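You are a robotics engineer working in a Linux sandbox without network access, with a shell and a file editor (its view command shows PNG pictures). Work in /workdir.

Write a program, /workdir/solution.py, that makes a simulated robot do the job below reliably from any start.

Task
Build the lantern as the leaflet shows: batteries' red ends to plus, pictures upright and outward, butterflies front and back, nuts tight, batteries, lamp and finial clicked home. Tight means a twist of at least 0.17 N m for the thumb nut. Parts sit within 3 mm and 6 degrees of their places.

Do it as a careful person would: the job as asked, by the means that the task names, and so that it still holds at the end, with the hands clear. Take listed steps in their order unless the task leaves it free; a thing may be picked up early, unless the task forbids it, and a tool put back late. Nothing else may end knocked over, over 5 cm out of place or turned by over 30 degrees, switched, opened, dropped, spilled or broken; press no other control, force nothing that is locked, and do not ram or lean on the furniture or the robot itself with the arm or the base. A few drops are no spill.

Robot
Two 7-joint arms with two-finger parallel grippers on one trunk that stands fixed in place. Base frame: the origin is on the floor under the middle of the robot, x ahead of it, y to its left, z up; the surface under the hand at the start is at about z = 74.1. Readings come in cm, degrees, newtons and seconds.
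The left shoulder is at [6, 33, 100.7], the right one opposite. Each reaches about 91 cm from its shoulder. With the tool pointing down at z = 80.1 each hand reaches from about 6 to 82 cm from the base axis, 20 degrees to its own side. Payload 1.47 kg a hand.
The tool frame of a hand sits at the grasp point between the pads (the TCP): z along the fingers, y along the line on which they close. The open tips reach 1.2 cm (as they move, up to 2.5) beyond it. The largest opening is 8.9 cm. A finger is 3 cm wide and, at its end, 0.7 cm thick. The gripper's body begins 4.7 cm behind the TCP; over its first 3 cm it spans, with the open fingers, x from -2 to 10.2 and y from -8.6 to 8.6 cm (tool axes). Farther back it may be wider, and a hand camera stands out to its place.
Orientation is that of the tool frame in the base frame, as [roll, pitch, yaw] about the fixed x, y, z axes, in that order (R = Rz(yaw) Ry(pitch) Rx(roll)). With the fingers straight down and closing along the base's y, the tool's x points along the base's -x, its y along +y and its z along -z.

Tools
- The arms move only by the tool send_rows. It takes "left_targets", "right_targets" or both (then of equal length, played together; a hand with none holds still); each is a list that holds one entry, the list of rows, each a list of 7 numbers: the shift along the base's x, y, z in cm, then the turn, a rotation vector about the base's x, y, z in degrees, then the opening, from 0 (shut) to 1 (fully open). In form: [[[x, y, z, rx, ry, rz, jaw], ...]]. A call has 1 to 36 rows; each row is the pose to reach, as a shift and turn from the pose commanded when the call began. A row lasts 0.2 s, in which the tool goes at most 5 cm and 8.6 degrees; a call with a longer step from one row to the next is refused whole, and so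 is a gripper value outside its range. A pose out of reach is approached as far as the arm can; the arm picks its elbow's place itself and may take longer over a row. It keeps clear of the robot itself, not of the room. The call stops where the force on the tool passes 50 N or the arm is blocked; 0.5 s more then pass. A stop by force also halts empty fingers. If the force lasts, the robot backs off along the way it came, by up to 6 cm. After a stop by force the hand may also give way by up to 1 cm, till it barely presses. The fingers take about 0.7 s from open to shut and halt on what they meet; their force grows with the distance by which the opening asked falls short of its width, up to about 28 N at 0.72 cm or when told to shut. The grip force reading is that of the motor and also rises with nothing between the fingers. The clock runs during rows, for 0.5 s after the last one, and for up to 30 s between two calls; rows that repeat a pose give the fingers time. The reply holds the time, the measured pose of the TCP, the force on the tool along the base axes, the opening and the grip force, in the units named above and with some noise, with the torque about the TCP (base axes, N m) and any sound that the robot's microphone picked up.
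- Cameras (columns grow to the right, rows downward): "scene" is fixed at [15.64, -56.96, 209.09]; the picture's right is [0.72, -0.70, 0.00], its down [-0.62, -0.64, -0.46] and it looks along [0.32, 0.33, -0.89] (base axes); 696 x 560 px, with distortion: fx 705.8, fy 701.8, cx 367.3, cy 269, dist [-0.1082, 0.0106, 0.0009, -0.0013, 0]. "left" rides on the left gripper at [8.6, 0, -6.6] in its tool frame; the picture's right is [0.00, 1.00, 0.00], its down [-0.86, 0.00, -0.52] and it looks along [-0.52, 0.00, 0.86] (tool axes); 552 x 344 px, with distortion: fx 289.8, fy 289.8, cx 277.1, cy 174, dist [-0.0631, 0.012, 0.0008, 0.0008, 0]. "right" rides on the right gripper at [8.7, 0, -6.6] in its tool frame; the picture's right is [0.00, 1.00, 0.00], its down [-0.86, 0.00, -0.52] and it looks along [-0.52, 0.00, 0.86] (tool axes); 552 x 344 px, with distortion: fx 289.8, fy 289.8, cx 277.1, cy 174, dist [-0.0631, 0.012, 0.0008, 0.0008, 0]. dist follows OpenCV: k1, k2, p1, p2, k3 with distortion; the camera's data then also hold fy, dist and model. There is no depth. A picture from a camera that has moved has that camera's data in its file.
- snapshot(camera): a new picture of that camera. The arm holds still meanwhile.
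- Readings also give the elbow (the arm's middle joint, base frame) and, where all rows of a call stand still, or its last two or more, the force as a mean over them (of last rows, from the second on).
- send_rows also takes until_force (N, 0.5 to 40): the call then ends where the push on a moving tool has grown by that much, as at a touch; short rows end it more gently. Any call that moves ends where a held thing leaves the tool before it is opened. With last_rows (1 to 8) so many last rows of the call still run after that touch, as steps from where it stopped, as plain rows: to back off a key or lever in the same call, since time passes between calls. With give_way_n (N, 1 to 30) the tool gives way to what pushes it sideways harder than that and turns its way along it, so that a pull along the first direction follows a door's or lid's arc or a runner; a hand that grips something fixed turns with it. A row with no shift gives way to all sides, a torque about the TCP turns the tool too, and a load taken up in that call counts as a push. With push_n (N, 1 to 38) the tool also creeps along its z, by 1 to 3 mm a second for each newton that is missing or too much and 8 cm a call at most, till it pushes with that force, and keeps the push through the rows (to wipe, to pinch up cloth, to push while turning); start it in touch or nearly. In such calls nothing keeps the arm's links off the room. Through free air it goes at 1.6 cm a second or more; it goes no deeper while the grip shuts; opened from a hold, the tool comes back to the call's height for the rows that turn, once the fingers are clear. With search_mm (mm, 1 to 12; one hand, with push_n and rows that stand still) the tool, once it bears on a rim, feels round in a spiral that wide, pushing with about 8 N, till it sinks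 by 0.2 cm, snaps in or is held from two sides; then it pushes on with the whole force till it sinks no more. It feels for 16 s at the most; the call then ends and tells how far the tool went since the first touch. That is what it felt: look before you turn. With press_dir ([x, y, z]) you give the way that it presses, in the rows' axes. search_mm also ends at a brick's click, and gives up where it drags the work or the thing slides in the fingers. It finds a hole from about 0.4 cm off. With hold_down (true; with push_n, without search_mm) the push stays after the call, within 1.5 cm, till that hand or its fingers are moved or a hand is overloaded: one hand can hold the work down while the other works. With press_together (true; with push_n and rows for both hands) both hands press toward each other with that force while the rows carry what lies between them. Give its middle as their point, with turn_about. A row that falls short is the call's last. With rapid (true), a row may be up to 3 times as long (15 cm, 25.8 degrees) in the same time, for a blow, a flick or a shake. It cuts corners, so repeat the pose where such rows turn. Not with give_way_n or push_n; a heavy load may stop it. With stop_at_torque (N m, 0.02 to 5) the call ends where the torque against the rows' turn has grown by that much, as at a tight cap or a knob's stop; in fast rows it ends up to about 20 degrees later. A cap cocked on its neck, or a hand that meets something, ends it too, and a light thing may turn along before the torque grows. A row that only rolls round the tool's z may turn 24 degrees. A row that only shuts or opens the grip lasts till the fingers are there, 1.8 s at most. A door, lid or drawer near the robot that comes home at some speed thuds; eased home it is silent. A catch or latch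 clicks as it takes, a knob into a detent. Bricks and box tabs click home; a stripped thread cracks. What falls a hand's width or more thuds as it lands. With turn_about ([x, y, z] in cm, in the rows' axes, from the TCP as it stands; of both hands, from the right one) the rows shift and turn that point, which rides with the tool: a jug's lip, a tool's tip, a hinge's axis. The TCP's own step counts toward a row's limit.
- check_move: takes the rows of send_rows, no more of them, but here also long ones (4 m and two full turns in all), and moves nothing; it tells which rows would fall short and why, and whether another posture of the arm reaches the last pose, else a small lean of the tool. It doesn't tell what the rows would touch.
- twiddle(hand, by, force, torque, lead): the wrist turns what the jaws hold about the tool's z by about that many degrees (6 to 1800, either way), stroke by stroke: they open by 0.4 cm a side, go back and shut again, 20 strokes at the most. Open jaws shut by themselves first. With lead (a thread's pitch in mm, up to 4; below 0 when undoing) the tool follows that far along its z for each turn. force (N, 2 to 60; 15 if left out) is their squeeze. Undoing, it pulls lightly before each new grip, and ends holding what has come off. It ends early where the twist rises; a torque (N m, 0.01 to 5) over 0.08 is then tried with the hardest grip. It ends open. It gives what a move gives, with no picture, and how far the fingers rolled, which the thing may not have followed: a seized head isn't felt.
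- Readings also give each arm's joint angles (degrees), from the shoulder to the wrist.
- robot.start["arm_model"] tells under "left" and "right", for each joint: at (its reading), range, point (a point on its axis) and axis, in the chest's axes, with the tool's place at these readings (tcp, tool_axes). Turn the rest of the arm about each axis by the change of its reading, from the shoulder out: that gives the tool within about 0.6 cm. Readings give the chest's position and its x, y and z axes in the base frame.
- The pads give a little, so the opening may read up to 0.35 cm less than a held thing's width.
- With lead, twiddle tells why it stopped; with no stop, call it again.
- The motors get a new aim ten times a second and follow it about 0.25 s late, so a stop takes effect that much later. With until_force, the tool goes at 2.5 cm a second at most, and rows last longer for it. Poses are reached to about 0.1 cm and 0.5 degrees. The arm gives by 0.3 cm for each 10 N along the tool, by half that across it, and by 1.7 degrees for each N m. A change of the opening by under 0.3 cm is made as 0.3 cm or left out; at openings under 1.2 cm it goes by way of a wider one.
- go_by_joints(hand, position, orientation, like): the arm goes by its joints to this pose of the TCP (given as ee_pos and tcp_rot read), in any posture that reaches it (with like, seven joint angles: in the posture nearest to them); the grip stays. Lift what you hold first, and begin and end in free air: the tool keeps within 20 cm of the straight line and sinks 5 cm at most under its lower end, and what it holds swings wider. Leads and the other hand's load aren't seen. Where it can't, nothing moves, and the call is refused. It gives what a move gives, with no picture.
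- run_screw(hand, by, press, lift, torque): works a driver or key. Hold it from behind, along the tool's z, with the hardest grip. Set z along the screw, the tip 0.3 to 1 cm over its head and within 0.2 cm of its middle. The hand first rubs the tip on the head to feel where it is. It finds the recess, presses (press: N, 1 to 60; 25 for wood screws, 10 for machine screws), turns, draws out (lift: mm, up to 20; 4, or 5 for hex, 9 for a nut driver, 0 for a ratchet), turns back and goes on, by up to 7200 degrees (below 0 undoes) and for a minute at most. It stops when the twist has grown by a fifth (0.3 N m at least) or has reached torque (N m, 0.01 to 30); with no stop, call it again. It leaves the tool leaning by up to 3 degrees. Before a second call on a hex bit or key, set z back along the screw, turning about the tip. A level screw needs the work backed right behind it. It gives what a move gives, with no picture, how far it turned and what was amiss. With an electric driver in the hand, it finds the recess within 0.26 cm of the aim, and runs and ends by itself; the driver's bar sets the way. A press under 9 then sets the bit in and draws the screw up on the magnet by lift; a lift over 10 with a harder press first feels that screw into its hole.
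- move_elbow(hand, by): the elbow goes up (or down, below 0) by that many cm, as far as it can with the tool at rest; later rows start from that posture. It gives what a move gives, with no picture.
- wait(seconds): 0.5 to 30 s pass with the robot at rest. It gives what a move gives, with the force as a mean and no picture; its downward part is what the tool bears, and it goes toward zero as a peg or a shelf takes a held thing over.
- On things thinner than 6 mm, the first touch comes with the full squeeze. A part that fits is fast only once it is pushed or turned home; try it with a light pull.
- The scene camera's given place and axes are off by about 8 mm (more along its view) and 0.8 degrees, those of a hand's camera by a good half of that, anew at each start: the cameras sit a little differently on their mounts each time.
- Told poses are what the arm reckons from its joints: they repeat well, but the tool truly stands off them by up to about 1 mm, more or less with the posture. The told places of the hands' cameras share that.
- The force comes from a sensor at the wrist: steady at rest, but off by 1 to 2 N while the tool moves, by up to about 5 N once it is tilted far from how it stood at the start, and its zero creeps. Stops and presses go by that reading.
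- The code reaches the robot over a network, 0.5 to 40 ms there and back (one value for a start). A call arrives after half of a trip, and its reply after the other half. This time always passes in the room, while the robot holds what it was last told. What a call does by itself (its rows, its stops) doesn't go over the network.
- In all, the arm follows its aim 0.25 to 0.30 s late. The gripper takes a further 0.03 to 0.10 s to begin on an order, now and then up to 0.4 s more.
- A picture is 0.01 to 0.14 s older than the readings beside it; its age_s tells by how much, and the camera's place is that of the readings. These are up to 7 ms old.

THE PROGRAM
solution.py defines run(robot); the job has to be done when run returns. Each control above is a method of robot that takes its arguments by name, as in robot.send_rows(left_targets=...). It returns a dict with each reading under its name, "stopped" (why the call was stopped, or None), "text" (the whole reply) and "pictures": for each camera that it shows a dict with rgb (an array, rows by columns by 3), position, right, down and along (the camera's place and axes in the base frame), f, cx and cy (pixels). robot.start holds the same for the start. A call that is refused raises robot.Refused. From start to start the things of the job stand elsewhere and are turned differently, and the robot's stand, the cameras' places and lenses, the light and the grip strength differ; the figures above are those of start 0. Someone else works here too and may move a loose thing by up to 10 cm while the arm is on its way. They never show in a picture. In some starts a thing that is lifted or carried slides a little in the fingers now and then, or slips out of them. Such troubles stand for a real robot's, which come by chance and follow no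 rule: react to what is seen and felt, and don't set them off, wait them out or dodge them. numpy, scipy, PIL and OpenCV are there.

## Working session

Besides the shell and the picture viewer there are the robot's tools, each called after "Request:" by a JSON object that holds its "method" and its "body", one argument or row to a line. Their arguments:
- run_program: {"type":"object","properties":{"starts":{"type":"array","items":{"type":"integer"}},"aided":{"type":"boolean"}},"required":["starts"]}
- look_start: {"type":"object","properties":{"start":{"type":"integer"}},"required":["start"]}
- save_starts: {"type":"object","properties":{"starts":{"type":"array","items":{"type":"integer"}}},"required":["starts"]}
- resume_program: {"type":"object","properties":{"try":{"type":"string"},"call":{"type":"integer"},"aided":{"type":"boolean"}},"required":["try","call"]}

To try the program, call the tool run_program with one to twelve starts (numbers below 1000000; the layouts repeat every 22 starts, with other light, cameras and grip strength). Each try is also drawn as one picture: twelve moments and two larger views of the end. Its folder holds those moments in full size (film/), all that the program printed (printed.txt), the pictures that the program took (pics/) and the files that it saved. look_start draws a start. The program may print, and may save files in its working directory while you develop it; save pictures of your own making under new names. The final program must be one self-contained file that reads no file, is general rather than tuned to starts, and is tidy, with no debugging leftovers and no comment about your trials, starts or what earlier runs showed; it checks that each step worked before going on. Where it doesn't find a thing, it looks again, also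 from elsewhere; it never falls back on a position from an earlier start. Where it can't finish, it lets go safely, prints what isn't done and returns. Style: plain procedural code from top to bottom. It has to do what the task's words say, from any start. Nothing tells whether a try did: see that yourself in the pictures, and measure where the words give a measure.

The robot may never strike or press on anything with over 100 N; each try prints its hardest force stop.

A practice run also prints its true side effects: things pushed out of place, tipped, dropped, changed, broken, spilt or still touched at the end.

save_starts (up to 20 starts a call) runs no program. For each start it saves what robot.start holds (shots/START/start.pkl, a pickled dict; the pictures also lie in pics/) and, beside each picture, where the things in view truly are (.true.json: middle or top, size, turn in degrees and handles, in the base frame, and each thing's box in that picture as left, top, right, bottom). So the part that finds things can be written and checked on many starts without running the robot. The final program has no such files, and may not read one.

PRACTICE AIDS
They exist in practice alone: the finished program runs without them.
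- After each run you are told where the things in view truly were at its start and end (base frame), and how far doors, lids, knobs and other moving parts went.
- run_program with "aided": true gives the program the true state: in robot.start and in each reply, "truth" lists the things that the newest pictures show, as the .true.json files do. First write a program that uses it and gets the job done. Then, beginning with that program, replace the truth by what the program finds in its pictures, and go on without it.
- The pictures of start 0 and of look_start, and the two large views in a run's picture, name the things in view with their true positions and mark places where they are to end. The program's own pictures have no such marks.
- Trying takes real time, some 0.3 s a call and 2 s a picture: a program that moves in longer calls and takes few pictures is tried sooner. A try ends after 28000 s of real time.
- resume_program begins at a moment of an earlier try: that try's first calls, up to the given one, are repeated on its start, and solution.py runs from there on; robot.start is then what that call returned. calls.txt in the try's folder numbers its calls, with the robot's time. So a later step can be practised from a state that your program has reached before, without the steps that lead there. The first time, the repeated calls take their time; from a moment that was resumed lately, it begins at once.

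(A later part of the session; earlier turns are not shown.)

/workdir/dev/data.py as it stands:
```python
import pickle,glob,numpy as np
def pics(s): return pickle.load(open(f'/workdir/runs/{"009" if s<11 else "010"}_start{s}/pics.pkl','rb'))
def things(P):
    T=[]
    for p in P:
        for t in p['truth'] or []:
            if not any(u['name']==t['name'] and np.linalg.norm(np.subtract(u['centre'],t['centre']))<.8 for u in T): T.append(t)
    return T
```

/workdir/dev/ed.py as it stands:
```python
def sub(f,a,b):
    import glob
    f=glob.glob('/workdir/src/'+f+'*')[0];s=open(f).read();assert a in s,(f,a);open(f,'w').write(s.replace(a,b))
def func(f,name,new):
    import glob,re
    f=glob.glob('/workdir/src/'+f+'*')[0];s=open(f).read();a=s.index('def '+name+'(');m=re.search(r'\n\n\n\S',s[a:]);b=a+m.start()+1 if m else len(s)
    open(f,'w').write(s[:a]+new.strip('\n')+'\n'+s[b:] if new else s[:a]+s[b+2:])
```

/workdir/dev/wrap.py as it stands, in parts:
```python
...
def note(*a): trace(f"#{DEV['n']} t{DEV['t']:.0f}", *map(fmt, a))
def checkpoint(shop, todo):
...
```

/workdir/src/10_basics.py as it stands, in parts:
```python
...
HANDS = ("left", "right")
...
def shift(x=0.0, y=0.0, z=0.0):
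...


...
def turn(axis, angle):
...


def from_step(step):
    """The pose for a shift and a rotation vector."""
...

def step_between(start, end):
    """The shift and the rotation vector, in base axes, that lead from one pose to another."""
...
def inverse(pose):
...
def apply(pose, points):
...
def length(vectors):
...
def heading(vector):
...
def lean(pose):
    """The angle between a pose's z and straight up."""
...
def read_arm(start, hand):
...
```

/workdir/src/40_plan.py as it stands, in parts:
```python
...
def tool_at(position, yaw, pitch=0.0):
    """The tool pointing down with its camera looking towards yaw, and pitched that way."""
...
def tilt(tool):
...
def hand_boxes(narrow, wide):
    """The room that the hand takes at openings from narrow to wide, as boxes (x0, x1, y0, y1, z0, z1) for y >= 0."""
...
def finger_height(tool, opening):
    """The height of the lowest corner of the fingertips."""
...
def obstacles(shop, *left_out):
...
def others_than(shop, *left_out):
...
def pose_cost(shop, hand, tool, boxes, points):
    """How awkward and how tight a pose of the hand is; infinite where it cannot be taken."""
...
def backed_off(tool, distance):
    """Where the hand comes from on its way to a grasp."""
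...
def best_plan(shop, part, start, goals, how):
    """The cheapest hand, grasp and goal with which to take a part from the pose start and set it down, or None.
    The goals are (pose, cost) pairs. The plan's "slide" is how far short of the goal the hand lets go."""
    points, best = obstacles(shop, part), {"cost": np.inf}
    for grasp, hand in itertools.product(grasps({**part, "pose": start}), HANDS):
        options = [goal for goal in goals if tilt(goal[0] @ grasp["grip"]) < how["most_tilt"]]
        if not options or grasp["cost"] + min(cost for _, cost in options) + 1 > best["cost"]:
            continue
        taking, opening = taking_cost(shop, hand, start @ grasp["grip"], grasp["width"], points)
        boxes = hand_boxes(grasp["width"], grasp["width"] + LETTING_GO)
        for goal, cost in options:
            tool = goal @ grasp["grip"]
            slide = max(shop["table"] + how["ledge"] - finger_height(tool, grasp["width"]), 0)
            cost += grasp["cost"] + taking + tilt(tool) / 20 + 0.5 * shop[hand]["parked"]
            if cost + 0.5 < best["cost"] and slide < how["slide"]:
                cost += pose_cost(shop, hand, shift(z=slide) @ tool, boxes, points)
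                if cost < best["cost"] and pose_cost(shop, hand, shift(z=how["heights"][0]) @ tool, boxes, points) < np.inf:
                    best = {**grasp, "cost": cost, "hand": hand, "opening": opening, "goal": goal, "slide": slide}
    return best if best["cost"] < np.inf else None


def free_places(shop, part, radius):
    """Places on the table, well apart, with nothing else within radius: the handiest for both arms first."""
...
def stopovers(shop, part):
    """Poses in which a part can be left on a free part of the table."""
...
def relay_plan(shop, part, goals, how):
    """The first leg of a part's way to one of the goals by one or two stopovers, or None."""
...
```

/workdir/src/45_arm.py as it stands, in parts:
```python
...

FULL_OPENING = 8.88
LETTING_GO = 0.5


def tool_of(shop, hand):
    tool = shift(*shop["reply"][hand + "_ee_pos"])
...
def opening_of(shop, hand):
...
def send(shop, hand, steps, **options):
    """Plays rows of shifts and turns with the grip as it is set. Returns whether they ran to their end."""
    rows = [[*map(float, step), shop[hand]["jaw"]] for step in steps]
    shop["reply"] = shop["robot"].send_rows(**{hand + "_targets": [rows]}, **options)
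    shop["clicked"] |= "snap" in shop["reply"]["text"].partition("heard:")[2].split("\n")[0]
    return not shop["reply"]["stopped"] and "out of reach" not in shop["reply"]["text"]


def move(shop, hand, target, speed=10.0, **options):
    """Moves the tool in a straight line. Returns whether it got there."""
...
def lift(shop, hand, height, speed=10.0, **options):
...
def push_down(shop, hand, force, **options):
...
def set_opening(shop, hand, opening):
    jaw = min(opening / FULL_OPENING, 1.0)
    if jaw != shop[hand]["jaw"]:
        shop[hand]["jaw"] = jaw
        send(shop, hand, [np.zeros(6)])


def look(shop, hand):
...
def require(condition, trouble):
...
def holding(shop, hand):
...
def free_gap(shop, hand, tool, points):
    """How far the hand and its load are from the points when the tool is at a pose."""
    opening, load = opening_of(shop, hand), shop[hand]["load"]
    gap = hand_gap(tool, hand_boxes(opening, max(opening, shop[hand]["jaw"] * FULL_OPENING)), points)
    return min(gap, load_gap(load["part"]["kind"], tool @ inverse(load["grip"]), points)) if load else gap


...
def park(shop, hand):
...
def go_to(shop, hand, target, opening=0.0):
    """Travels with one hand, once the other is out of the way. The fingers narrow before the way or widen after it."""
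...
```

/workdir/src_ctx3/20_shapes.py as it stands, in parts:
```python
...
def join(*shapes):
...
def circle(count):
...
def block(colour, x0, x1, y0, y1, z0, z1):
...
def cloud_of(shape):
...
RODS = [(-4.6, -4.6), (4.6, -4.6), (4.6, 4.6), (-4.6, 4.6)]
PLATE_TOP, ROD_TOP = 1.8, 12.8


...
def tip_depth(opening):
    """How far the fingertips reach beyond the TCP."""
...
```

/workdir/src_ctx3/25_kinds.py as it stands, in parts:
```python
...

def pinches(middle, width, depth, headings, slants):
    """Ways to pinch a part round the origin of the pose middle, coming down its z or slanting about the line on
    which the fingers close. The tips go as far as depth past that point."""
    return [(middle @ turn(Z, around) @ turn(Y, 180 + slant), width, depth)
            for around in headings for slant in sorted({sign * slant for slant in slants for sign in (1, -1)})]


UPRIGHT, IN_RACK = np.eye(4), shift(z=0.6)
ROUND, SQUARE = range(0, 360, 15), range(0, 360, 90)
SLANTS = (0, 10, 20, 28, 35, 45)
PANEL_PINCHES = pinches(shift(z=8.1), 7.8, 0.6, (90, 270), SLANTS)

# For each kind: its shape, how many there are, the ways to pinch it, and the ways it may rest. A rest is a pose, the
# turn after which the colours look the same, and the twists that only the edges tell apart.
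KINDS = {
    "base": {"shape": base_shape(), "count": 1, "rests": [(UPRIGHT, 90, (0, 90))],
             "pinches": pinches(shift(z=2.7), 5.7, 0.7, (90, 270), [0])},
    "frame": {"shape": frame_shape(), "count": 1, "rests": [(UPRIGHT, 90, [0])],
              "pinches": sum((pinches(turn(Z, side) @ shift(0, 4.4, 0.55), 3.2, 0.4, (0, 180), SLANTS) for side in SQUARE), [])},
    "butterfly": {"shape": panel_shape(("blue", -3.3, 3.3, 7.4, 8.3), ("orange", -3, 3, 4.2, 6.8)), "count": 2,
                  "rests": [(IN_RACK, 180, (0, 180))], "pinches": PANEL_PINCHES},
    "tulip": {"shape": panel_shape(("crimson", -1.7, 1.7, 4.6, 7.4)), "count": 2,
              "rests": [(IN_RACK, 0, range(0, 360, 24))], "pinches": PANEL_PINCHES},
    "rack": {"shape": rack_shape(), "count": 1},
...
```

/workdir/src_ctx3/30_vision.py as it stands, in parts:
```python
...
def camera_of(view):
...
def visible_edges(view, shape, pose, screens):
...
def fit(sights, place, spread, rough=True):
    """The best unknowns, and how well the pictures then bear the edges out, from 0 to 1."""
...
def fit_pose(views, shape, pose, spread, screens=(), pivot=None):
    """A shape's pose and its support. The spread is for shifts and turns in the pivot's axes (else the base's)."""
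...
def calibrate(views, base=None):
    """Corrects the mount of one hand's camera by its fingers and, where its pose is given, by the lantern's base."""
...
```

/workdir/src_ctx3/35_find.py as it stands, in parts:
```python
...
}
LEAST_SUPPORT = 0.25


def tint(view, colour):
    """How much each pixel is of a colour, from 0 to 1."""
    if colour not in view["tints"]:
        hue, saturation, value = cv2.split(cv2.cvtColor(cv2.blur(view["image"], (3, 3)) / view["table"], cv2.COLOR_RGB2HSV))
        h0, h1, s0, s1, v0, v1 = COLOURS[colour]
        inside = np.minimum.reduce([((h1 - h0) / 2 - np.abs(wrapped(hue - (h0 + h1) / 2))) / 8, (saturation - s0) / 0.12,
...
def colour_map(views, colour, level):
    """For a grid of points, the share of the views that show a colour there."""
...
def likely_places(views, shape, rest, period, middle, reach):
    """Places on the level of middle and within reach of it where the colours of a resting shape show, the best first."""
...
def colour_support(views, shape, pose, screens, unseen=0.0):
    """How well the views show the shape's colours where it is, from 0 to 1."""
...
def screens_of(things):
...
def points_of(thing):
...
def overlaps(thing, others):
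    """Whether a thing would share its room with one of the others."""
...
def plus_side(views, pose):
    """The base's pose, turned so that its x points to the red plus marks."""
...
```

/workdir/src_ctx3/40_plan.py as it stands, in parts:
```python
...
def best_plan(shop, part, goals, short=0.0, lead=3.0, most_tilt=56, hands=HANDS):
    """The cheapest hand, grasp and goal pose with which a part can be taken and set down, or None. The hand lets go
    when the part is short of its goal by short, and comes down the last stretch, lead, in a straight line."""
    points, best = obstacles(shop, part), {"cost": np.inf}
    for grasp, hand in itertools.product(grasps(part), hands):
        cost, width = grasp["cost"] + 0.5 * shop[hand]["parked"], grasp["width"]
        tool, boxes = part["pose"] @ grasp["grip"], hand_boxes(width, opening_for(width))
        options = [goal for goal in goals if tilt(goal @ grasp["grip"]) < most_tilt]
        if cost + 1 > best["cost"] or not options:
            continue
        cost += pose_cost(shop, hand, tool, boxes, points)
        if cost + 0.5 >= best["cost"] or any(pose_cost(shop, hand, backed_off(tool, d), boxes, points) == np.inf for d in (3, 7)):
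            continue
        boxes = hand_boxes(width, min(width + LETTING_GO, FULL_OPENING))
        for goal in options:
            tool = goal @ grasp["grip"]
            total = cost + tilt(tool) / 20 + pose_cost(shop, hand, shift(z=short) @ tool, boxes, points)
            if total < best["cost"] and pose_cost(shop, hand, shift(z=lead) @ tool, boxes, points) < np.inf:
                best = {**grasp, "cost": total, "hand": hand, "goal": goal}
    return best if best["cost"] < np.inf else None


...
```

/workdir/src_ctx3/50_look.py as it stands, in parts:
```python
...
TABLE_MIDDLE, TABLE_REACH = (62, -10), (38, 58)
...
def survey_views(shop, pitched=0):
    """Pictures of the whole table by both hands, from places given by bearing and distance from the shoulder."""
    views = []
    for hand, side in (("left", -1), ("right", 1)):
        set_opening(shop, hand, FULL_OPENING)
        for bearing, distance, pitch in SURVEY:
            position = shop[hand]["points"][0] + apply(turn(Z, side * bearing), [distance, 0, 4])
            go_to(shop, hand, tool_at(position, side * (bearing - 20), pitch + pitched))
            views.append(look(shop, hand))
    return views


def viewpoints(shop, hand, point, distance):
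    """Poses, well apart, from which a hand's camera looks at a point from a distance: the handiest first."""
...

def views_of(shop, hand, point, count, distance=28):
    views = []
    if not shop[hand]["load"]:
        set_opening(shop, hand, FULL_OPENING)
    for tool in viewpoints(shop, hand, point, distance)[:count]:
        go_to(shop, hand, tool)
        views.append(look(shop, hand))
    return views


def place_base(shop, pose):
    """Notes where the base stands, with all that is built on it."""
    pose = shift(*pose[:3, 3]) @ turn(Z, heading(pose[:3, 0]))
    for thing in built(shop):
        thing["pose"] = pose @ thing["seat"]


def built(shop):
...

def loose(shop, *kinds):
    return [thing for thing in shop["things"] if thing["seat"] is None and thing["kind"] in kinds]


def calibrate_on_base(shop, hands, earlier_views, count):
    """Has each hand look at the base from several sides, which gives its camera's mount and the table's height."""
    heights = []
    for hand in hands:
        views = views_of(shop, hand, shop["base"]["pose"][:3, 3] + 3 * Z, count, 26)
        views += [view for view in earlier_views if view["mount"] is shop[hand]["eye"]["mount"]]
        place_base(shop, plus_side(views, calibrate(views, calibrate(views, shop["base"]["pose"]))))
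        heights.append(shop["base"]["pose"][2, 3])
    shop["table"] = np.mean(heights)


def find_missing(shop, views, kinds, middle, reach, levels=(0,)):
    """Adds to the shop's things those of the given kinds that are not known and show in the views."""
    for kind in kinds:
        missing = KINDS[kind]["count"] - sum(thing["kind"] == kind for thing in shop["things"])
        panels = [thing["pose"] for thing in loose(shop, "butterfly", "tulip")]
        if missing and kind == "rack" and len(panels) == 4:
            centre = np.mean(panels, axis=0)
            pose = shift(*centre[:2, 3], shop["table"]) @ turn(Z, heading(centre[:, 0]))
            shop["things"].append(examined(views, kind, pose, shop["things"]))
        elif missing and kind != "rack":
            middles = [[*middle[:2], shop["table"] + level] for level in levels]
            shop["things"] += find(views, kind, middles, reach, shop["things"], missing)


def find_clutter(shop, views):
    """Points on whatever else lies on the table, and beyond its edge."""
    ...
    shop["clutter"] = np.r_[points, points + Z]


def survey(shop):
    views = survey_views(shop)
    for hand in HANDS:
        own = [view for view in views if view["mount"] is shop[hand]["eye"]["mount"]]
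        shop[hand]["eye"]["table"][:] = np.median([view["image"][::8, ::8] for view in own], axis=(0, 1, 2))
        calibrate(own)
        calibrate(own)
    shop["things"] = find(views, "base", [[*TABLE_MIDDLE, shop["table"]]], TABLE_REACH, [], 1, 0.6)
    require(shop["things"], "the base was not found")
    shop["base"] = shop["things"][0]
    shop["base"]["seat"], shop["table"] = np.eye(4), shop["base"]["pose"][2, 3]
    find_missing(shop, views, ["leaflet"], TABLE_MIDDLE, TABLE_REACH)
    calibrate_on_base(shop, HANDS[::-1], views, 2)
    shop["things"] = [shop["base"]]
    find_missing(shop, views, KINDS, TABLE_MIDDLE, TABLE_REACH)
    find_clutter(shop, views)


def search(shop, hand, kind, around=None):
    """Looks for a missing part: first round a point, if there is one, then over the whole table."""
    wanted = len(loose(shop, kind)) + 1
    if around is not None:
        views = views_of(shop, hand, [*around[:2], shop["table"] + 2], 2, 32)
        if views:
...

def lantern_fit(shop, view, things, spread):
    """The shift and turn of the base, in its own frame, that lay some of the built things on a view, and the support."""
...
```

```bash
cd /workdir && python - <<'E'
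exec(open('/workdir/dev/ed.py').read())
sub('45','''    jaw = min(opening / FULL_OPENING, 1.0)
    if jaw != shop[hand]["jaw"]:
        shop[hand]["jaw"] = jaw
''','''    if opening != shop[hand]["jaw"]:
        shop[hand]["jaw"] = opening
''')
sub('45','[*map(float, step), shop[hand]["jaw"]]','[*map(float, step), min(shop[hand]["jaw"] / FULL_OPENING, 1.0)]')
sub('45','shop[hand]["jaw"] * FULL_OPENING','shop[hand]["jaw"]')
sub('45','''FULL_OPENING = 8.88
LETTING_GO = 0.5


''','')
sub('20','''PLATE_TOP, ROD_TOP = 1.8, 12.8
''','''PLATE_TOP, FRAME_TOP, ROD_TOP = 1.8, 11.7, 12.8
FULL_OPENING, LETTING_GO = 8.88, 0.5
''')
sub('25','''PANEL_PINCHES = pinches(shift(z=8.1), 7.8, 0.6, (90, 270), SLANTS)
''','''PANELS = ("butterfly", "tulip")
PANEL_PINCHES = pinches(shift(z=8.1), 7.8, 0.6, (90, 270), SLANTS + (55, 62, 90))
''')
sub('25','''def pinches(''','''def toppled(angles, middle, period, twists):
    """The rests of a panel that has tipped by these angles towards its picture's side."""
    return [(shift(0, middle * np.sin(np.radians(angle)), 0.15) @ turn(X, angle), period, twists) for angle in angles]


def pinches(''')
sub('25','''# For each kind: its shape, how many there are, the ways to pinch it, and the ways it may rest. A rest is a pose, the
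# turn after which the colours look the same, and the twists that only the edges tell apart.''','''# For each kind: its shape, how many there are, the ways to pinch it, the ways it may rest, and more of them after a
# fall. A rest is a pose, the turn after which the colours look the same, and the twists that only the edges tell apart.''')
sub('25','''"rests": [(IN_RACK, 180, (0, 180))], "pinches": PANEL_PINCHES},''','''"rests": [(IN_RACK, 180, (0, 180))], "falls": toppled([-90], 6, 360, [0]), "pinches": PANEL_PINCHES},''')
sub('25','''"rests": [(IN_RACK, 0, range(0, 360, 24))], "pinches": PANEL_PINCHES},''','''"rests": [(IN_RACK, 0, range(0, 360, 24))], "falls": toppled([-90], 6, 0, range(0, 360, 24)), "pinches": PANEL_PINCHES},
    "panel's back": {"shape": block("paper", -3.9, 3.9, -0.15, 0.15, 0, 8.7), "count": 0,
                     "rests": [], "falls": toppled([90], 4.35, 90, (0, 90))},''')
func('35','examined','''
def examined(views, kind, pose, others, slack=AS_LAID["slack"], unseen=0.0):
    """The thing of a kind that fits the views best near a pose, with how well it does as its "quality"."""
    shape, screens = KINDS[kind]["shape"], screens_of(others)
    wide = [0.35 + 0.04 * np.ptp(cloud_of(shape)[:, 0]), 0.5, *slack, 7]
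    for spread in (wide, wide, [0.15, 0.15, 0.1, 0.5, 0.5, 2]):
        pivot = shift(*apply(pose, cloud_of(shape).mean(axis=0))) @ turn(Z, heading(pose[:3, 1]) - 90)
        pose, support = fit_pose(views, shape, pose, spread, screens, pivot)
    return {"kind": kind, "pose": pose, "seat": None, "quality": support * np.sqrt(colour_support(views, shape, pose, screens, unseen))}
''')
func('35','find','''
def find(views, kind, middle, reach, others, count, how):
    """Up to count things of a kind that rest within reach of a point on the table."""
    shape, found, chosen = KINDS[kind]["shape"], [], []
    rests = KINDS[kind]["rests"] + (KINDS[kind].get("falls", []) if how["fallen"] else [])
    for (rest, period, twists), level in itertools.product(rests, how["levels"]):
        places = likely_places(views, shape, rest, period, middle + level * Z, reach)[:30]
        poses = (place @ turn(Z, twist) @ rest for place in places for twist in twists)
        likely = (pose for pose in poses if not overlaps({"kind": kind, "pose": pose}, others)
                  and colour_support(views, shape, pose, screens_of(others)) > 0.25)
        found += [examined(views, kind, pose, others, how["slack"]) for pose in itertools.islice(likely, (2 * count + 2) * len(twists))]
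    for thing in sorted(found, key=lambda thing: -thing["quality"]):
        if thing["quality"] > how["least"] and not overlaps(thing, others + chosen):
            chosen.append(thing)
    return chosen[:count]
''')
sub('35','''LEAST_SUPPORT = 0.25
''','''LEAST_SUPPORT = 0.25

# How things are looked for: whether they may have fallen over, on which levels over the table, how far their height
# and their two tilts may be off, and the least quality that counts as found.
AS_LAID = {"fallen": False, "levels": [0], "slack": (0.1, 0.2, 0.2), "least": 0.2}
FALLEN = {**AS_LAID, "fallen": True, "least": 0.45}
PROPPED = {"fallen": True, "levels": (0.3, PLATE_TOP, FRAME_TOP), "slack": (0.5, 5, 5), "least": 0.33}
''')
sub('50','''        set_opening(shop, hand, FULL_OPENING)
        for bearing''','''        for bearing''')
sub('50','pitch + pitched))','pitch + pitched), FULL_OPENING)')
func('50','views_of','''
def views_of(shop, point, count, distance, hands=HANDS):
    """Pictures of a point from several sides, by the hand that is at work unless only the other gets there."""
    views = []
    for hand in sorted(hands, key=lambda hand: shop[hand]["parked"]):
        for tool in viewpoints(shop, hand, point, distance)[:count - len(views)]:
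            go_to(shop, hand, tool, FULL_OPENING)
            views.append(look(shop, hand))
    return views
''')
func('50','place_base','''
def place_lantern(shop, pose):
    """Notes where the base stands, with all that is built on it."""
    shop["lantern"] = pose
    for thing in built(shop):
        thing["pose"] = pose @ thing["seat"]
''')
func('50','loose','''
def loose(shop, *kinds):
    """The things of some kinds that are not built in, the nearest first."""
    things = [thing for thing in shop["things"] if thing["seat"] is None and thing["kind"] in kinds]
    return sorted(things, key=lambda thing: length(thing["pose"][:2, 3]))
''')
func('50','calibrate_on_base','''
def calibrate_on_base(shop, base, earlier_views, count):
    """Has each hand look at the base from several sides, which gives its camera's mount and the table's height."""
    heights = []
    for hand in sorted(HANDS, key=lambda hand: shop[hand]["parked"]):
        views = views_of(shop, base["pose"][:3, 3] + 3 * Z, count, 26, [hand])
        views += [view for view in earlier_views if view["mount"] is shop[hand]["eye"]["mount"]]
        if views:
            base["pose"] = plus_side(views, calibrate(views, calibrate(views, base["pose"])))
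            heights.append(base["pose"][2, 3])
    shop["table"] = np.mean(heights)
''')
func('50','find_missing','''
def find_missing(shop, views, middle, reach, how):
    """Adds to the shop's things those that are not known and show in the views."""
    for kind in KINDS:
        missing = KINDS[kind]["count"] - sum(thing["kind"] == kind for thing in shop["things"])
        panels = [thing["pose"] for thing in loose(shop, *PANELS)]
        if missing and kind == "rack" and len(panels) == 4:
            centre = np.mean(panels, axis=0)
            pose = shift(*centre[:2, 3], shop["table"]) @ turn(Z, heading(centre[:, 0]))
            shop["things"].append(examined(views, kind, pose, shop["things"]))
        elif missing and kind != "rack":
            shop["things"] += find(views, kind, np.r_[middle[:2], shop["table"]], reach, shop["things"], missing, how)
''')
func('50','find_clutter','''
def apart_from_things(shop, points):
    known = np.concatenate([points_of(thing)[::3, :2] for thing in shop["things"]])
    return np.array([point for point in points if length(known - point[:2]).min() > 2]).reshape(-1, 3)


def find_clutter(shop, views):
    """Points on whatever else lies on the table, and beyond its edge."""
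    grid = np.stack(np.meshgrid(np.arange(18.0, 80), np.arange(-44.0, 52), [shop["table"] + 0.6]), -1)[:, :, 0]
    covered = cv2.morphologyEx(np.uint8(colour_map(views, "bare", grid) < 0.25), cv2.MORPH_OPEN, np.ones((3, 3), np.uint8))
    points = apart_from_things(shop, grid[covered > 0])
    shop["clutter"] = np.r_[points, points + Z]
''')
func('50','survey','''
def survey(shop):
    """Finds the kit and the clutter round it."""
    views, bases = [], []
    for pitched in (0, 8):
        if not bases:
            views += survey_views(shop, pitched)
            for hand in HANDS:
                own = [view for view in views if view["mount"] is shop[hand]["eye"]["mount"]]
                shop[hand]["eye"]["table"][:] = np.median([view["image"][::8, ::8] for view in own], axis=(0, 1, 2))
                calibrate(own)
                calibrate(own)
            bases = find(views, "base", np.r_[TABLE_MIDDLE, shop["table"]], TABLE_REACH, [], 1, {**AS_LAID, "slack": (0.6, 0.2, 0.2)})
    if not bases:
        raise LookupError("the base was not found")
    shop["table"] = bases[0]["pose"][2, 3]
    shop["things"] = bases + find(views, "leaflet", np.r_[TABLE_MIDDLE, shop["table"]], TABLE_REACH, bases, 1, AS_LAID)
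    calibrate_on_base(shop, bases[0], views, 2)
    shop["things"] = bases
    find_missing(shop, views, TABLE_MIDDLE, TABLE_REACH, AS_LAID)
    find_clutter(shop, views)
    note("found", [(thing["kind"][:3], round(float(thing["quality"]), 2)) for thing in shop["things"] if thing["quality"] < 0.4], len(shop["things"]))
''')
func('50','search','''
def find_lost(shop, views, kind, last, middle, reach):
    """Looks in the views for a part that was last known at a pose, and for any other that has left its place."""
    for thing in loose(shop, *PARTS):
        if colour_support(views, *screens_of([thing])[0], screens_of(others_than(shop, thing)), unseen=1) < 0.15:
            note("gone", thing["kind"])
            shop["things"] = others_than(shop, thing)
    for how in (FALLEN, PROPPED):
        find_missing(shop, views, middle, reach, how)
        if kind in PANELS and is_missing(shop, kind):
            for back in find(views, "panel's back", np.r_[middle[:2], shop["table"]], reach, shop["things"], 1, how):
                ways_round = back["pose"], back["pose"] @ shift(z=8.7) @ turn(Y, 180)
                shop["things"].append({**back, "kind": kind, "pose": min(ways_round, key=lambda pose: length(step_between(last, pose)[3:]))})
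    shop["clutter"] = apart_from_things(shop, shop["clutter"])
    note("searched", kind, *[np.r_[thing["pose"][:3, 3], lean(thing["pose"]), thing["quality"]] for thing in loose(shop, kind)])


def search(shop, kind, last=None):
    """Looks for a missing part: first round the pose at which it was last known, if any, then over the whole table."""
    if last is not None:
        views = views_of(shop, np.r_[last[:2, 3], shop["table"] + 2], 3, 32)
        if views:
            find_lost(shop, views, kind, last, last[:2, 3], (18, 18))
    for pitched in (4, -6):
        if is_missing(shop, kind):
            find_lost(shop, survey_views(shop, pitched), kind, UPRIGHT if last is None else last, TABLE_MIDDLE, TABLE_REACH)
''')
sub('50','''def calibrate_on_base''','''def is_missing(shop, kind):
    return KINDS[kind]["count"] - sum(thing["kind"] == kind for thing in shop["things"])


def calibrate_on_base''')
sub('50','''missing = KINDS[kind]["count"] - sum(thing["kind"] == kind for thing in shop["things"])
        panels''','''missing = is_missing(shop, kind)
        panels''')
import re
f='/workdir/src/50_look.py';s=open(f).read().replace('is_missing','count_missing');open(f,'w').write(s)
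func('50','lantern_fit','''
def measure_lantern(shop, views):
    """Finds the lantern anew, as it shifts a little while it is worked on."""
    for spread in ([0.25, 0.25, 0.05, 0, 0, 1.5], [0.8, 0.8, 0.05, 0, 0, 6], [1.5, 1.5, 0.05, 0, 0, 12], [0.4, 0.4, 0.05, 0, 0, 3]):
        place_lantern(shop, shift(z=shop["table"] - shop["lantern"][2, 3]) @ shop["lantern"])
        sights = []
        for view in views:
            seen = [(thing["seat"], visible_edges(view, *screens_of([thing])[0], screens_of(others_than(shop, thing)))) for thing in built(shop)]
            sights.append((view, np.concatenate([np.c_[apply(seat, edges[:, :3]), edges[:, 3:] @ seat[:3, :3].T] for seat, edges in seen])))
        sights = [sight for sight in sights if len(sight[1]) >= 12]
        require(sights, "the lantern is out of sight")
        before = [inverse(camera_of(view)) @ shop["lantern"] for view, _ in sights]
        step, support = fit(sights, lambda step: before @ from_step(step), spread)
        note("lantern", support, step)
        if support > 0.15:
            place_lantern(shop, shop["lantern"] @ from_step(step))
        if support > 0.35:
            break
    require(support > LEAST_SUPPORT, "the lantern is not where it was")
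''')
s=open('/workdir/src/25_kinds.py').read()+'PARTS = [kind for kind in KINDS if "pinches" in KINDS[kind]]\n';open('/workdir/src/25_kinds.py','w').write(s)
E
cat > src/55_handle.py <<'E'


# ---------------------------------------------------------------- handling parts
# A hand's "load" is the plan that it carries out, with the part and the pose that it was taken from. From the moment
# that a hand reaches for a part till it has set it down, the part is "in doubt": after a trouble it is looked for anew.

def take(shop, part, plan):
    """Picks a part up, looking twice on the way whether it still lies there."""
    hand, kind, planned, others = plan["hand"], part["kind"], part["pose"], others_than(shop, part)
    note("take", kind, hand, plan["cost"], "tilt", tilt(planned @ plan["grip"]), tilt(plan["goal"] @ plan["grip"]), plan["width"], planned[:3, 3])
    shop["failed"].append(planned @ plan["grip"])
    go_to(shop, hand, backed_off(planned @ plan["grip"], 7), plan["opening"])
    shop["in doubt"] = part
    seen = examined([look(shop, hand)], kind, planned, others, unseen=1)
    require(seen["quality"] > LEAST_SUPPORT, f"the {kind} was not seen in its place")
    require(length(step_between(planned, seen["pose"]) / [1, 1, 1, 10, 10, 10]) < 1.2, f"the {kind} has moved")
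    require(move(shop, hand, backed_off(seen["pose"] @ plan["grip"], 2 * plan["depth"] + 1.5), 6), "the hand met something")
    part["pose"], support = fit_pose([look(shop, hand)], KINDS[kind]["shape"], seen["pose"], [0.15, 0.15, 0.03, 0, 0, 2], screens_of(others))
    note("near", kind, seen["quality"], support, step_between(seen["pose"], part["pose"]))
    require(support > LEAST_SUPPORT, f"the {kind} was not seen between the fingers")
    tool = part["pose"] @ plan["grip"]
    move(shop, hand, tool, 2.5, until_force=6)
    require(length(step_between(tool_of(shop, hand), tool)[:3]) < 0.35, f"the fingers met something beside the {kind}")
    if finger_height(tool, plan["width"]) < points_of(part)[:, 2].min() + 0.05:
        lift(shop, hand, -0.8, 0.5, until_force=3)
    set_opening(shop, hand, 0)
    if abs(opening_of(shop, hand) + 0.1 - plan["width"]) > 0.45:
        set_opening(shop, hand, plan["opening"])
        raise RuntimeError(f"the fingers missed the {kind}")
    shop["failed"].pop()
    shop[hand]["load"] = {**plan, "part": part, "source": part["pose"]}
    lift(shop, hand, 3, 6)
    require(holding(shop, hand), f"the {kind} slipped out")


def measure_load(shop, hand, view):
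    """Finds how the part lies in the fingers, where it may have slid down. Returns whether it was seen there."""
    load, tool = shop[hand]["load"], view["tool"]
    kind, was, best = load["part"]["kind"], tool @ inverse(load["grip"]), LEAST_SUPPORT
    require(holding(shop, hand), f"the {kind} slipped out")
    pivot = shift(*apply(tool, (tip_depth(load["width"]) - load["depth"]) * Z)) @ turn(Z, heading(tool[:3, 1]) - 90)
    for spread in ([0.08, 0.04, 0.35, 0.3, 1.5, 1.5], [0.4, 0.04, 0.7, 0.5, 6, 2]):
        pose, support = fit_pose([view], KINDS[kind]["shape"], was, spread, pivot=pivot)
        note("load", kind, support, step_between(np.eye(4), inverse(pivot) @ pose @ inverse(was) @ pivot))
        if support > best:
            load["part"]["pose"], load["grip"], best = pose, inverse(pose) @ tool, support + 0.05
        if support > 0.5:
            break
    return best > LEAST_SUPPORT


def height_over(shop, hand, goal):
    return (tool_of(shop, hand) @ inverse(shop[hand]["load"]["grip"]) - goal)[2, 3]


def lower(shop, hand, goal):
    """Lowers the load till it touches, the last bit slowly."""
    if lift(shop, hand, 0.6 - height_over(shop, hand, goal), 2, until_force=6):
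        lift(shop, hand, -1.2, 0.8, until_force=5)


def let_go(shop, hand, rise):
    load = shop[hand]["load"]
    load["part"]["pose"] = tool_of(shop, hand) @ inverse(load["grip"])
    set_opening(shop, hand, load["width"] + LETTING_GO)
    shop[hand]["load"] = None
    lift(shop, hand, rise)


def set_down(shop, hand, goal):
    """Puts the load down on the table."""
    load = shop[hand]["load"]
    go_to(shop, hand, shift(z=3) @ goal @ load["grip"])
    measure_load(shop, hand, look(shop, hand))
    move(shop, hand, shift(z=2) @ goal @ load["grip"], 6)
    lower(shop, hand, goal)
    require(holding(shop, hand), f"the {load['part']['kind']} slipped out")
    note("set down", height_over(shop, hand, goal))
    let_go(shop, hand, 5)
    load["part"]["pose"], shop["in doubt"] = goal, None


def free_hand(shop, hand):
    """Puts back what a hand still holds, and draws the hand up."""
    if holding(shop, hand):
        set_down(shop, hand, shop[hand]["load"]["source"])
    elif shop[hand]["load"]:
        let_go(shop, hand, 3)
    elif tool_of(shop, hand)[2, 3] < shop["table"] + 18:
        move(shop, hand, backed_off(tool_of(shop, hand), 5), 6)


def persist(shop, action, *arguments):
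    """Does an action. After each trouble it frees the hands, looks for the part that is in doubt, and tries again."""
    for attempt in range(10):
        try:
            for hand in HANDS if attempt else ():
                free_hand(shop, hand)
            if shop["in doubt"]:
                search(shop, shop["in doubt"])
            return action(shop, *arguments)
        except (RuntimeError, shop["robot"].Refused) as error:
            trouble = str(error)
            print(f"Trying again, as {trouble}.")
            note("TROUBLE", trouble)
    raise LookupError(trouble)
E
cat > src/60_job.py <<'E'


# ---------------------------------------------------------------- the leaflet's steps

TWIST = 0.24    # N m on each nut, well over the 0.17 that count as tight


def steps():
    """For each part in the leaflet's order: its seat in the base's frame, the turns about its z that do as well, how it
    is set down, how high over the seat it may first touch ("slack") and, if it may be pressed, the height of its top."""
    def step(kind, seat, turns, heights, slack, **more):
        return {**PLAINLY, "kind": kind, "seat": seat, "turns": turns, "heights": heights, "slack": slack,
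                "clicks": False, "part": None, **more}
    sides = (("butterfly", 0), ("tulip", 90), ("butterfly", 180), ("tulip", 270))
    return ([step("battery", shift(0, y, 2.75) @ turn(Y, 90), [0], (13, 2.2), 1.2, clicks=True, top=0.7) for y in (-1.4, 1.4)]
            + [step("lamp", shift(z=PLATE_TOP), (0, 180), (13, 2.8), 0.6, clicks=True, top=4.8),
               step("shade", shift(z=4.06), ROUND, (11, 3.5), 0.5)]
            + [step("post", shift(x, y, 1.5), SQUARE, (13.5,), 0.5) for x, y in RODS]
            + [step(kind, turn(Z, side) @ shift(0, -4.6, PLATE_TOP), [0], (13, 9.9), 6, top=8.7, ledge=ROD_TOP + 0.3, slide=5.5)
               for kind, side in sides]
            + [step("frame", shift(z=FRAME_TOP - 1), SQUARE, (4.5,), 0.5)]
            + [step("nut", shift(x, y, FRAME_TOP), ROUND, (6, 2.4), 0.75, most_tilt=3) for x, y in RODS]
            + [step("roof", shift(z=11.1), ROUND, (5, 2.4), 0.35),
               step("finial", shift(z=15.1), ROUND, (6, 2.4), 0.65, clicks=True, top=3.25)])


def goals_of(shop, step):
    return [(shop["lantern"] @ step["seat"] @ turn(Z, angle), 0) for angle in step["turns"]]


def job_cost(shop, pose):
    """How awkward the whole job would be with the base at a pose."""
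    trial, total = {**shop, "things": [dict(thing) for thing in shop["things"]], "lantern": pose}, 0
    loose(trial, "base")[0].update(seat=UPRIGHT, pose=pose)
    for step in steps():
        for part in loose(trial, step["kind"])[:1]:
            plan = best_plan(trial, part, part["pose"], goals_of(trial, step), step)
            total += plan["cost"] if plan else 60 if step["kind"] in PANELS else 20
            part.update(seat=step["seat"], pose=pose @ step["seat"])
    return total


def stand_base(shop):
    """Stands the base where the hands can best bring all parts to it, unless its own place is about as good."""
    if not loose(shop, "base"):
        raise LookupError("the base was not found")
    base = loose(shop, "base")[0]
    goals = [min([shift(*place) @ turn(Z, yaw + side) for side in SQUARE], key=lambda goal: abs(step_between(base["pose"], goal)[5]))
             for place in free_places(shop, base, 11)[:3] for yaw in (0, 45)]
    plan = best_plan(shop, base, base["pose"], [(goal, job_cost(shop, goal)) for goal in goals], PLAINLY)
    if plan and plan["cost"] < job_cost(shop, base["pose"]):
        take(shop, base, plan)
        set_down(shop, plan["hand"], plan["goal"])
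    calibrate_on_base(shop, base, [], 3)
    base["seat"] = UPRIGHT
    place_lantern(shop, base["pose"])


def next_move(shop, step):
    """The part to take next and its plan, and whether that is for the step's seat. If no part can go there directly,
    one is first laid nearer or on another face, or a neighbour that hems it in is moved away."""
    parts, goals = loose(shop, step["kind"]), goals_of(shop, step)
    for part in parts:
        plan = best_plan(shop, part, part["pose"], goals, step)
        if plan:
            return part, plan, True
    for part in parts:
        plan = relay_plan(shop, part, goals, step)
        if plan:
            return part, plan, False
    movable = [thing for thing in loose(shop, *PARTS) if thing["kind"] not in PANELS and thing is not parts[0]]
    for neighbour in sorted(movable, key=lambda thing: length(points_of(thing) - parts[0]["pose"][:3, 3]).min())[:3]:
        plan = best_plan(shop, neighbour, neighbour["pose"], [(stop, 0) for stop in stopovers(shop, neighbour)], PLAINLY)
        if plan and relay_plan({**shop, "things": others_than(shop, neighbour)}, parts[0], goals, step):
            return neighbour, plan, False
    shop["in doubt"] = parts[0]
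    raise RuntimeError(f"the {step['kind']} cannot be reached")


def line_up(shop, hand, seat, heights):
    """Brings the load to these heights over its seat, measuring both in the same picture before each move."""
    load = shop[hand]["load"]
    for height in heights:
        view = look(shop, hand)
        require(measure_load(shop, hand, view), f"the {load['part']['kind']} was not seen in the fingers")
        measure_lantern(shop, [view])
        require(move(shop, hand, shift(z=height) @ shop["lantern"] @ seat @ load["grip"], 6), "the hand was stopped over the seat")


def insert(shop, hand, step, seat):
    """Lowers the load into its seat. Where it catches, it feels for the way in or is lined up anew a little aside."""
    load, heights = shop[hand]["load"], step["heights"]
    go_to(shop, hand, shift(z=heights[0]) @ shop["lantern"] @ seat @ load["grip"])
    line_up(shop, hand, seat, heights[1:])
    for aside in np.r_[np.zeros((2, 3)), 0.15 * circle(4)]:
        line_up(shop, hand, shift(*aside) @ seat, heights[-1:])
        goal = shift(z=shop["table"]) @ seat
        if step["kind"] in PANELS:
            lift(shop, hand, shop["table"] + step["ledge"] - finger_height(tool_of(shop, hand), load["width"]), 2, until_force=6)
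        else:
            lower(shop, hand, goal)
            note("touch", step["kind"], height_over(shop, hand, goal))
            if height_over(shop, hand, goal) > step["slack"] and holding(shop, hand):
                push_down(shop, hand, 8, search_mm=3)
        note("in", step["kind"], height_over(shop, hand, goal))
        require(holding(shop, hand), f"the {step['kind']} slipped out")
        if height_over(shop, hand, goal) < step["slack"] or shop["clicked"]:
            return
        lift(shop, hand, heights[-1] - height_over(shop, hand, goal), 4)
    shop["failed"].append(load["source"] @ load["grip"])
    raise RuntimeError(f"the {step['kind']} did not go in")


def roll(shop, hand, angle, rate, lead=0.0, **options):
    """Turns the tool clockwise by rate degrees a row, sinking by lead for each turn. Returns whether a twist stopped it."""
    count = int(abs(angle) / rate) + 1
    send(shop, hand, [np.array([0, 0, -lead / 360, 0, 0, -1]) * angle * row / count for row in range(1, count + 1)], **options)
    return "torque" in (shop["reply"]["stopped"] or "")


def tighten(shop, hand):
    """Runs the held nut down its thread stroke by stroke, then twists it slowly from a fresh grip till it is tight."""
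    def wrist():
        return shop["reply"][hand + "_joint angles"][6]
    for _ in range(14):
        snug = roll(shop, hand, max(150 - wrist(), 0), 14, lead=0.1, stop_at_torque=0.08)
        set_opening(shop, hand, shop[hand]["load"]["width"] + 0.8)
        roll(shop, hand, max(-150 - wrist(), -90 if snug else -360), 23)
        set_opening(shop, hand, 0)
        require(holding(shop, hand), "the nut came off its rod")
        if snug and roll(shop, hand, 70, 2, stop_at_torque=TWIST):
            return
    raise RuntimeError("the nut did not get tight")


def put_in(shop, step):
    """Fetches the step's part, and leaves it in its seat."""
    if not loose(shop, step["kind"]):
        search(shop, {"kind": step["kind"], "pose": None})
    if not loose(shop, step["kind"]):
        raise LookupError(f"the {step['kind']} was not found")
    for _ in range(4):
        part, plan, direct = next_move(shop, step)
        take(shop, part, plan)
        if direct:
            break
        set_down(shop, plan["hand"], plan["goal"])
    require(direct, f"the {step['kind']} cannot be taken the way its seat needs")
    hand, seat, shop["clicked"] = plan["hand"], inverse(shop["lantern"]) @ plan["goal"], False
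    insert(shop, hand, step, seat)
    for force in (12, 22, 30):
        if step["clicks"] and not shop["clicked"]:
            push_down(shop, hand, force)
            note("pushed", step["kind"], force, height_over(shop, hand, shift(z=shop["table"]) @ seat))
    if step["kind"] == "nut":
        tighten(shop, hand)
    let_go(shop, hand, max(6, shop["table"] + ROD_TOP + 4 - tool_of(shop, hand)[2, 3]))
    step["part"], part["seat"], shop["in doubt"] = part, seat, None
    place_lantern(shop, shop["lantern"])


def press(shop, step, force):
    """Presses on the step's part with the shut fingertips. Returns how far its top then stands too high."""
    top, points = step["part"]["pose"][:3, 3] + (step["top"] + tip_depth(0)) * Z, obstacles(shop, step["part"])
    choices = itertools.product(HANDS, [tool_at(top, heading(shop["lantern"][:3, 0]) + yaw) for yaw in SQUARE])
    hand, tool = min(choices, key=lambda choice: pose_cost(shop, *choice, hand_boxes(0, 0), points))
    require(pose_cost(shop, hand, tool, hand_boxes(0, 0), points) < np.inf, f"the {step['kind']} cannot be pressed")
    go_to(shop, hand, shift(z=step["slack"] + 1) @ tool)
    move(shop, hand, shift(z=-0.5) @ tool, 2, until_force=5)
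    push_down(shop, hand, force)
    proud = tool_of(shop, hand)[2, 3] - tool[2, 3]
    note("pressed", step["kind"], proud)
    lift(shop, hand, max(6, shop["table"] + ROD_TOP + 4 - top[2]))
    return proud


def looks_seated(shop, part, views):
    measure_lantern(shop, views)
    pose, support = fit_pose(views, *screens_of([part])[0], [0.1, 0.1, 0.3, 1, 1, 2], screens_of(others_than(shop, part)))
    note("seated", part["kind"], support, step_between(part["pose"], pose))
    return support > LEAST_SUPPORT and np.all(np.abs(step_between(part["pose"], pose)) < [0.3, 0.3, 0.3, 6, 6, 6])


def build_in(shop, step):
    """Does one step, and checks by sound, touch and sight that it has worked."""
    if not step["part"]:
        put_in(shop, step)
    part, hand = step["part"], min(HANDS, key=lambda hand: shop[hand]["parked"])
    seated = looks_seated(shop, part, [look(shop, hand)])
    if step["clicks"] and not shop["clicked"]:
        require(press(shop, step, 38) < 0.15 or shop["clicked"], f"the {step['kind']} did not click home")
    if seated or looks_seated(shop, part, views_of(shop, points_of(part).mean(axis=0), 3, 24)):
        return
    if step["kind"] in PANELS and abs(press(shop, step, 10)) < 0.3:
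        return
    if not shop["clicked"] and step["kind"] != "nut":
        step["part"], part["seat"], shop["in doubt"] = None, None, part
    raise RuntimeError(f"the {step['kind']} does not sit in its place")


def withdraw(shop):
    for hand in sorted(HANDS, key=lambda hand: shop[hand]["parked"]):
        free_hand(shop, hand)
        park(shop, hand)


def build(shop, todo):
    while todo:
        checkpoint(shop, todo)
        persist(shop, build_in, todo[0])
        todo.pop(0)


def run(robot):
    shop = {"robot": robot, "reply": robot.start, "table": 74.1, "things": [], "clutter": np.zeros((0, 3)),
            "failed": [], "in doubt": None, "clicked": False}
    for hand in HANDS:
        shop[hand] = {**read_arm(robot.start, hand), "jaw": FULL_OPENING, "load": None, "parked": False,
                      "eye": {"mount": np.eye(4), "table": np.ones(3, np.float32)}}
        shop["reply"] = robot.move_elbow(hand=hand, by=12)
    todo = steps()
    try:
        persist(shop, survey)
        persist(shop, stand_base)
        build(shop, todo)
        print("The lantern is built.")
    except LookupError as error:
        print(f"Giving up, as {error}. Not built in: {', '.join(step['kind'] for step in todo)}.")
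        note("GIVING UP", traceback.format_exc()[-400:])
    shop["in doubt"] = None
    try:
        persist(shop, withdraw)
    except LookupError as error:
        print(f"The hands could not be parked, as {error}.")
E
python - <<'E'
exec(open('/workdir/dev/ed.py').read())
func('50','search','''
def search(shop, part):
    """Looks for a part: first round the pose at which it was last known, if any, then over the whole table."""
    kind, last = part["kind"], part["pose"]
    views = [] if last is None else views_of(shop, np.r_[last[:2, 3], shop["table"] + 2], 3, 32)
    shop["things"], shop["in doubt"] = others_than(shop, part), None
    if views:
        find_lost(shop, views, kind, last, last[:2, 3], (18, 18))
    for pitched in (4, -6):
        if count_missing(shop, kind):
            find_lost(shop, survey_views(shop, pitched), kind, UPRIGHT if last is None else last, TABLE_MIDDLE, TABLE_REACH)
''')
sub('55','''    elif shop[hand]["load"]:
        let_go(shop, hand, 3)
''','''    elif shop[hand]["load"]:
        part = shop[hand]["load"]["part"]
        let_go(shop, hand, 3)
        part["pose"] = shift(z=shop["table"] - points_of(part)[:, 2].min()) @ part["pose"]
''')
sub('40',''', "goal": goal, "slide": slide}''',''', "goal": goal}''')
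sub('40','''    The goals are (pose, cost) pairs. The plan's "slide" is how far short of the goal the hand lets go."""''','''    The goals are (pose, cost) pairs."""''')
E
grep -h "heard" runs/017_start3/calls.txt | head -2 | cut -c1-300; python - <<'E'
import pickle
s,log=pickle.load(open('/workdir/runs/015_start1/log.pkl','rb'))
for n,k,r in log:
    if not isinstance(r,str) and 'heard' in r['text']: print({a:b for a,b in r.items() if a in('heard','stopped','sound')},[a for a in r if not a.startswith(('left','right'))]);break
E
```

```text
{'stopped': 'stopped (right hand): the held thing left the tool; the commanded pose is now the measured one', 'heard': 'thud'} ['stopped', 'text', 'time_s', 'chest position', 'chest axes', 'heard', 'stopped (right hand)', 'truth', 'pictures']
```

```bash
cd /workdir && python - <<'E'
exec(open('/workdir/dev/ed.py').read())
sub('45','''shop["reply"]["text"].partition("heard:")[2].split("\\n")[0]''','''(shop["reply"].get("heard") or "")''')
E
cat > dev/t_plan.py <<'E'
exec(open('/workdir/dev/off.py').read())
O={**pickle.load(open('dev/find0.pkl','rb')),**pickle.load(open('dev/find1.pkl','rb'))}
def note(*a): pass
def take(shop,part,plan): shop['held']=part
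def set_down(shop,hand,goal): shop['held']['pose']=goal
def calibrate_on_base(*a): pass
for s in eval(sys.argv[1]):
    start=pickle.load(open(f'shots/{s}/start.pkl','rb'))
    shop={'things':[t for k in KINDS for t in O.get((s,k),[])[:KINDS[k]['count']]],'failed':[]};b=shop['things'][0];b['seat']=None;shop['table']=b['pose'][2,3];p0=b['pose']
    for h in HANDS: shop[h]={**read_arm(start,h),'parked':False}
    find_clutter(shop,load([p for p in data.pics(s) if p['tag']=='survey'],O[s,'M'])[0]);t0=time.process_time()
    stand_base(shop);out=[f"{b['pose'][:2,3].round()}{heading(b['pose'][:3,0])%90:.0f}"+('STAY' if b['pose'] is p0 else ''),f'{time.process_time()-t0:.0f}s']
    for st in steps():
        k=st['kind']
        if not loose(shop,k): out.append('MISSING'+k);continue
        tag=k[:2]
        for a in range(4):
            try: part,p,direct=next_move(shop,st)
            except RuntimeError: p=None;part=loose(shop,k)[0];break
            t=round(tilt(part['pose']@p['grip']))
            if direct: break
            tag+=f"({part['kind'][:2]}{t})";part['pose']=p['goal']
        if not p or not direct: out.append(tag+'!FAIL')
        elif t>4 or '(' in tag or p['cost']>9: out.append(f"{tag}{p['hand'][0].upper()}{t}/{p['cost']:.0f}")
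        part['seat']=st['seat'];part['pose']=b['pose']@st['seat']
    print(s,*out,f'{time.process_time()-t0:.0f}s',flush=True)
E
(python dev/t_plan.py 'range(0,22,2)' > /tmp/a0 2>&1 & python dev/t_plan.py 'range(1,22,2)' > /tmp/a1 2>&1; wait); sort -n /tmp/a0 /tmp/a1
```

```text
Still running in the background as job /tmp/bash_jobs.1000/178e694cf398 (pid 4500).
```

```bash
sleep 200; sort -n /tmp/a0 /tmp/a1
```

```text
0 [ 40. -11.]82 83s ba(ba28)R0/5 tuR8/7 buR19/9 tuR10/7 103s
1 [44. -6.]0 90s baL0/13 tuL20/8 frR20/8 roR10/4 103s
2 [38. -2.]45 75s buR19/9 tuL9/7 buL19/9 tuL28/9 roR10/4 fi(fi6)L56/13 161s
3 [ 42. -12.]45 87s buL10/8 tuL19/8 fiR30/14 98s
4 [ 34. -10.]0 90s ba(ba10)L0/5 buL10/8 tuL19/8 110s
5 [32. 10.]45 80s ba(sh1)(ba45)L0/5 buL11/8 tuR9/7 fi(fi29)L0/3 197s
6 [32. 10.]90 84s buR9/8 tuL20/8 buL29/10 tuR20/8 95s
8 [36. -2.]45 86s ba!FAIL poL10/4 tuL19/8 buL28/10 tuR9/7 136s
```

```bash
cd /workdir && kill -- -$(cat /tmp/bash_jobs.1000/178e694cf398/pid); python -m cProfile -s tottime dev/t_plan.py '[6]' 2>&1 | head -22 | cut -c1-130
```

```text
6 [32. 10.]90 101s buR9/8 tuL20/8 buL29/10 tuR20/8 115s
         93540504 function calls (93525824 primitive calls) in 115.423 seconds

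   Ordered by: internal time

   ncalls  tottime  percall  cumtime  percall filename:lineno(function)
  1225962   25.471    0.000   25.471    0.000 {method 'reduce' of 'numpy.ufunc' objects}
  1372745   12.818    0.000   15.995    0.000 10_basics.py:20(spins)
    48096    8.288    0.000   49.946    0.001 10_basics.py:110(postures)
   711967    6.270    0.000    6.340    0.000 10_basics.py:50(apply)
    63122    6.193    0.000   27.302    0.000 40_plan.py:31(gap_to_boxes)
   600810    5.330    0.000   17.951    0.000 numeric.py:1556(cross)
  3604898    4.409    0.000    6.947    0.000 numeric.py:1420(normalize_axis_tuple)
  3314285    3.511    0.000    4.765    0.000 _twodim_base_impl.py:176(eye)
    85311    3.224    0.000   13.451    0.000 10_basics.py:86(arm_shape)
    63122    3.127    0.000   36.274    0.001 40_plan.py:37(hand_gap)
  1802430    3.073    0.000   11.371    0.000 numeric.py:1482(moveaxis)
    42575    2.829    0.000   13.756    0.000 40_plan.py:60(forearm_gap)
   425140    2.796    0.000   16.985    0.000 10_basics.py:105(angle_about)
   175638    2.231    0.000    8.070    0.000 10_basics.py:96(angles_for_dot)
   218164    1.544    0.000    1.544    0.000 10_basics.py:66(wrapped)
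   825211    1.367    0.000    3.803    0.000 10_basics.py:70(lean)
```

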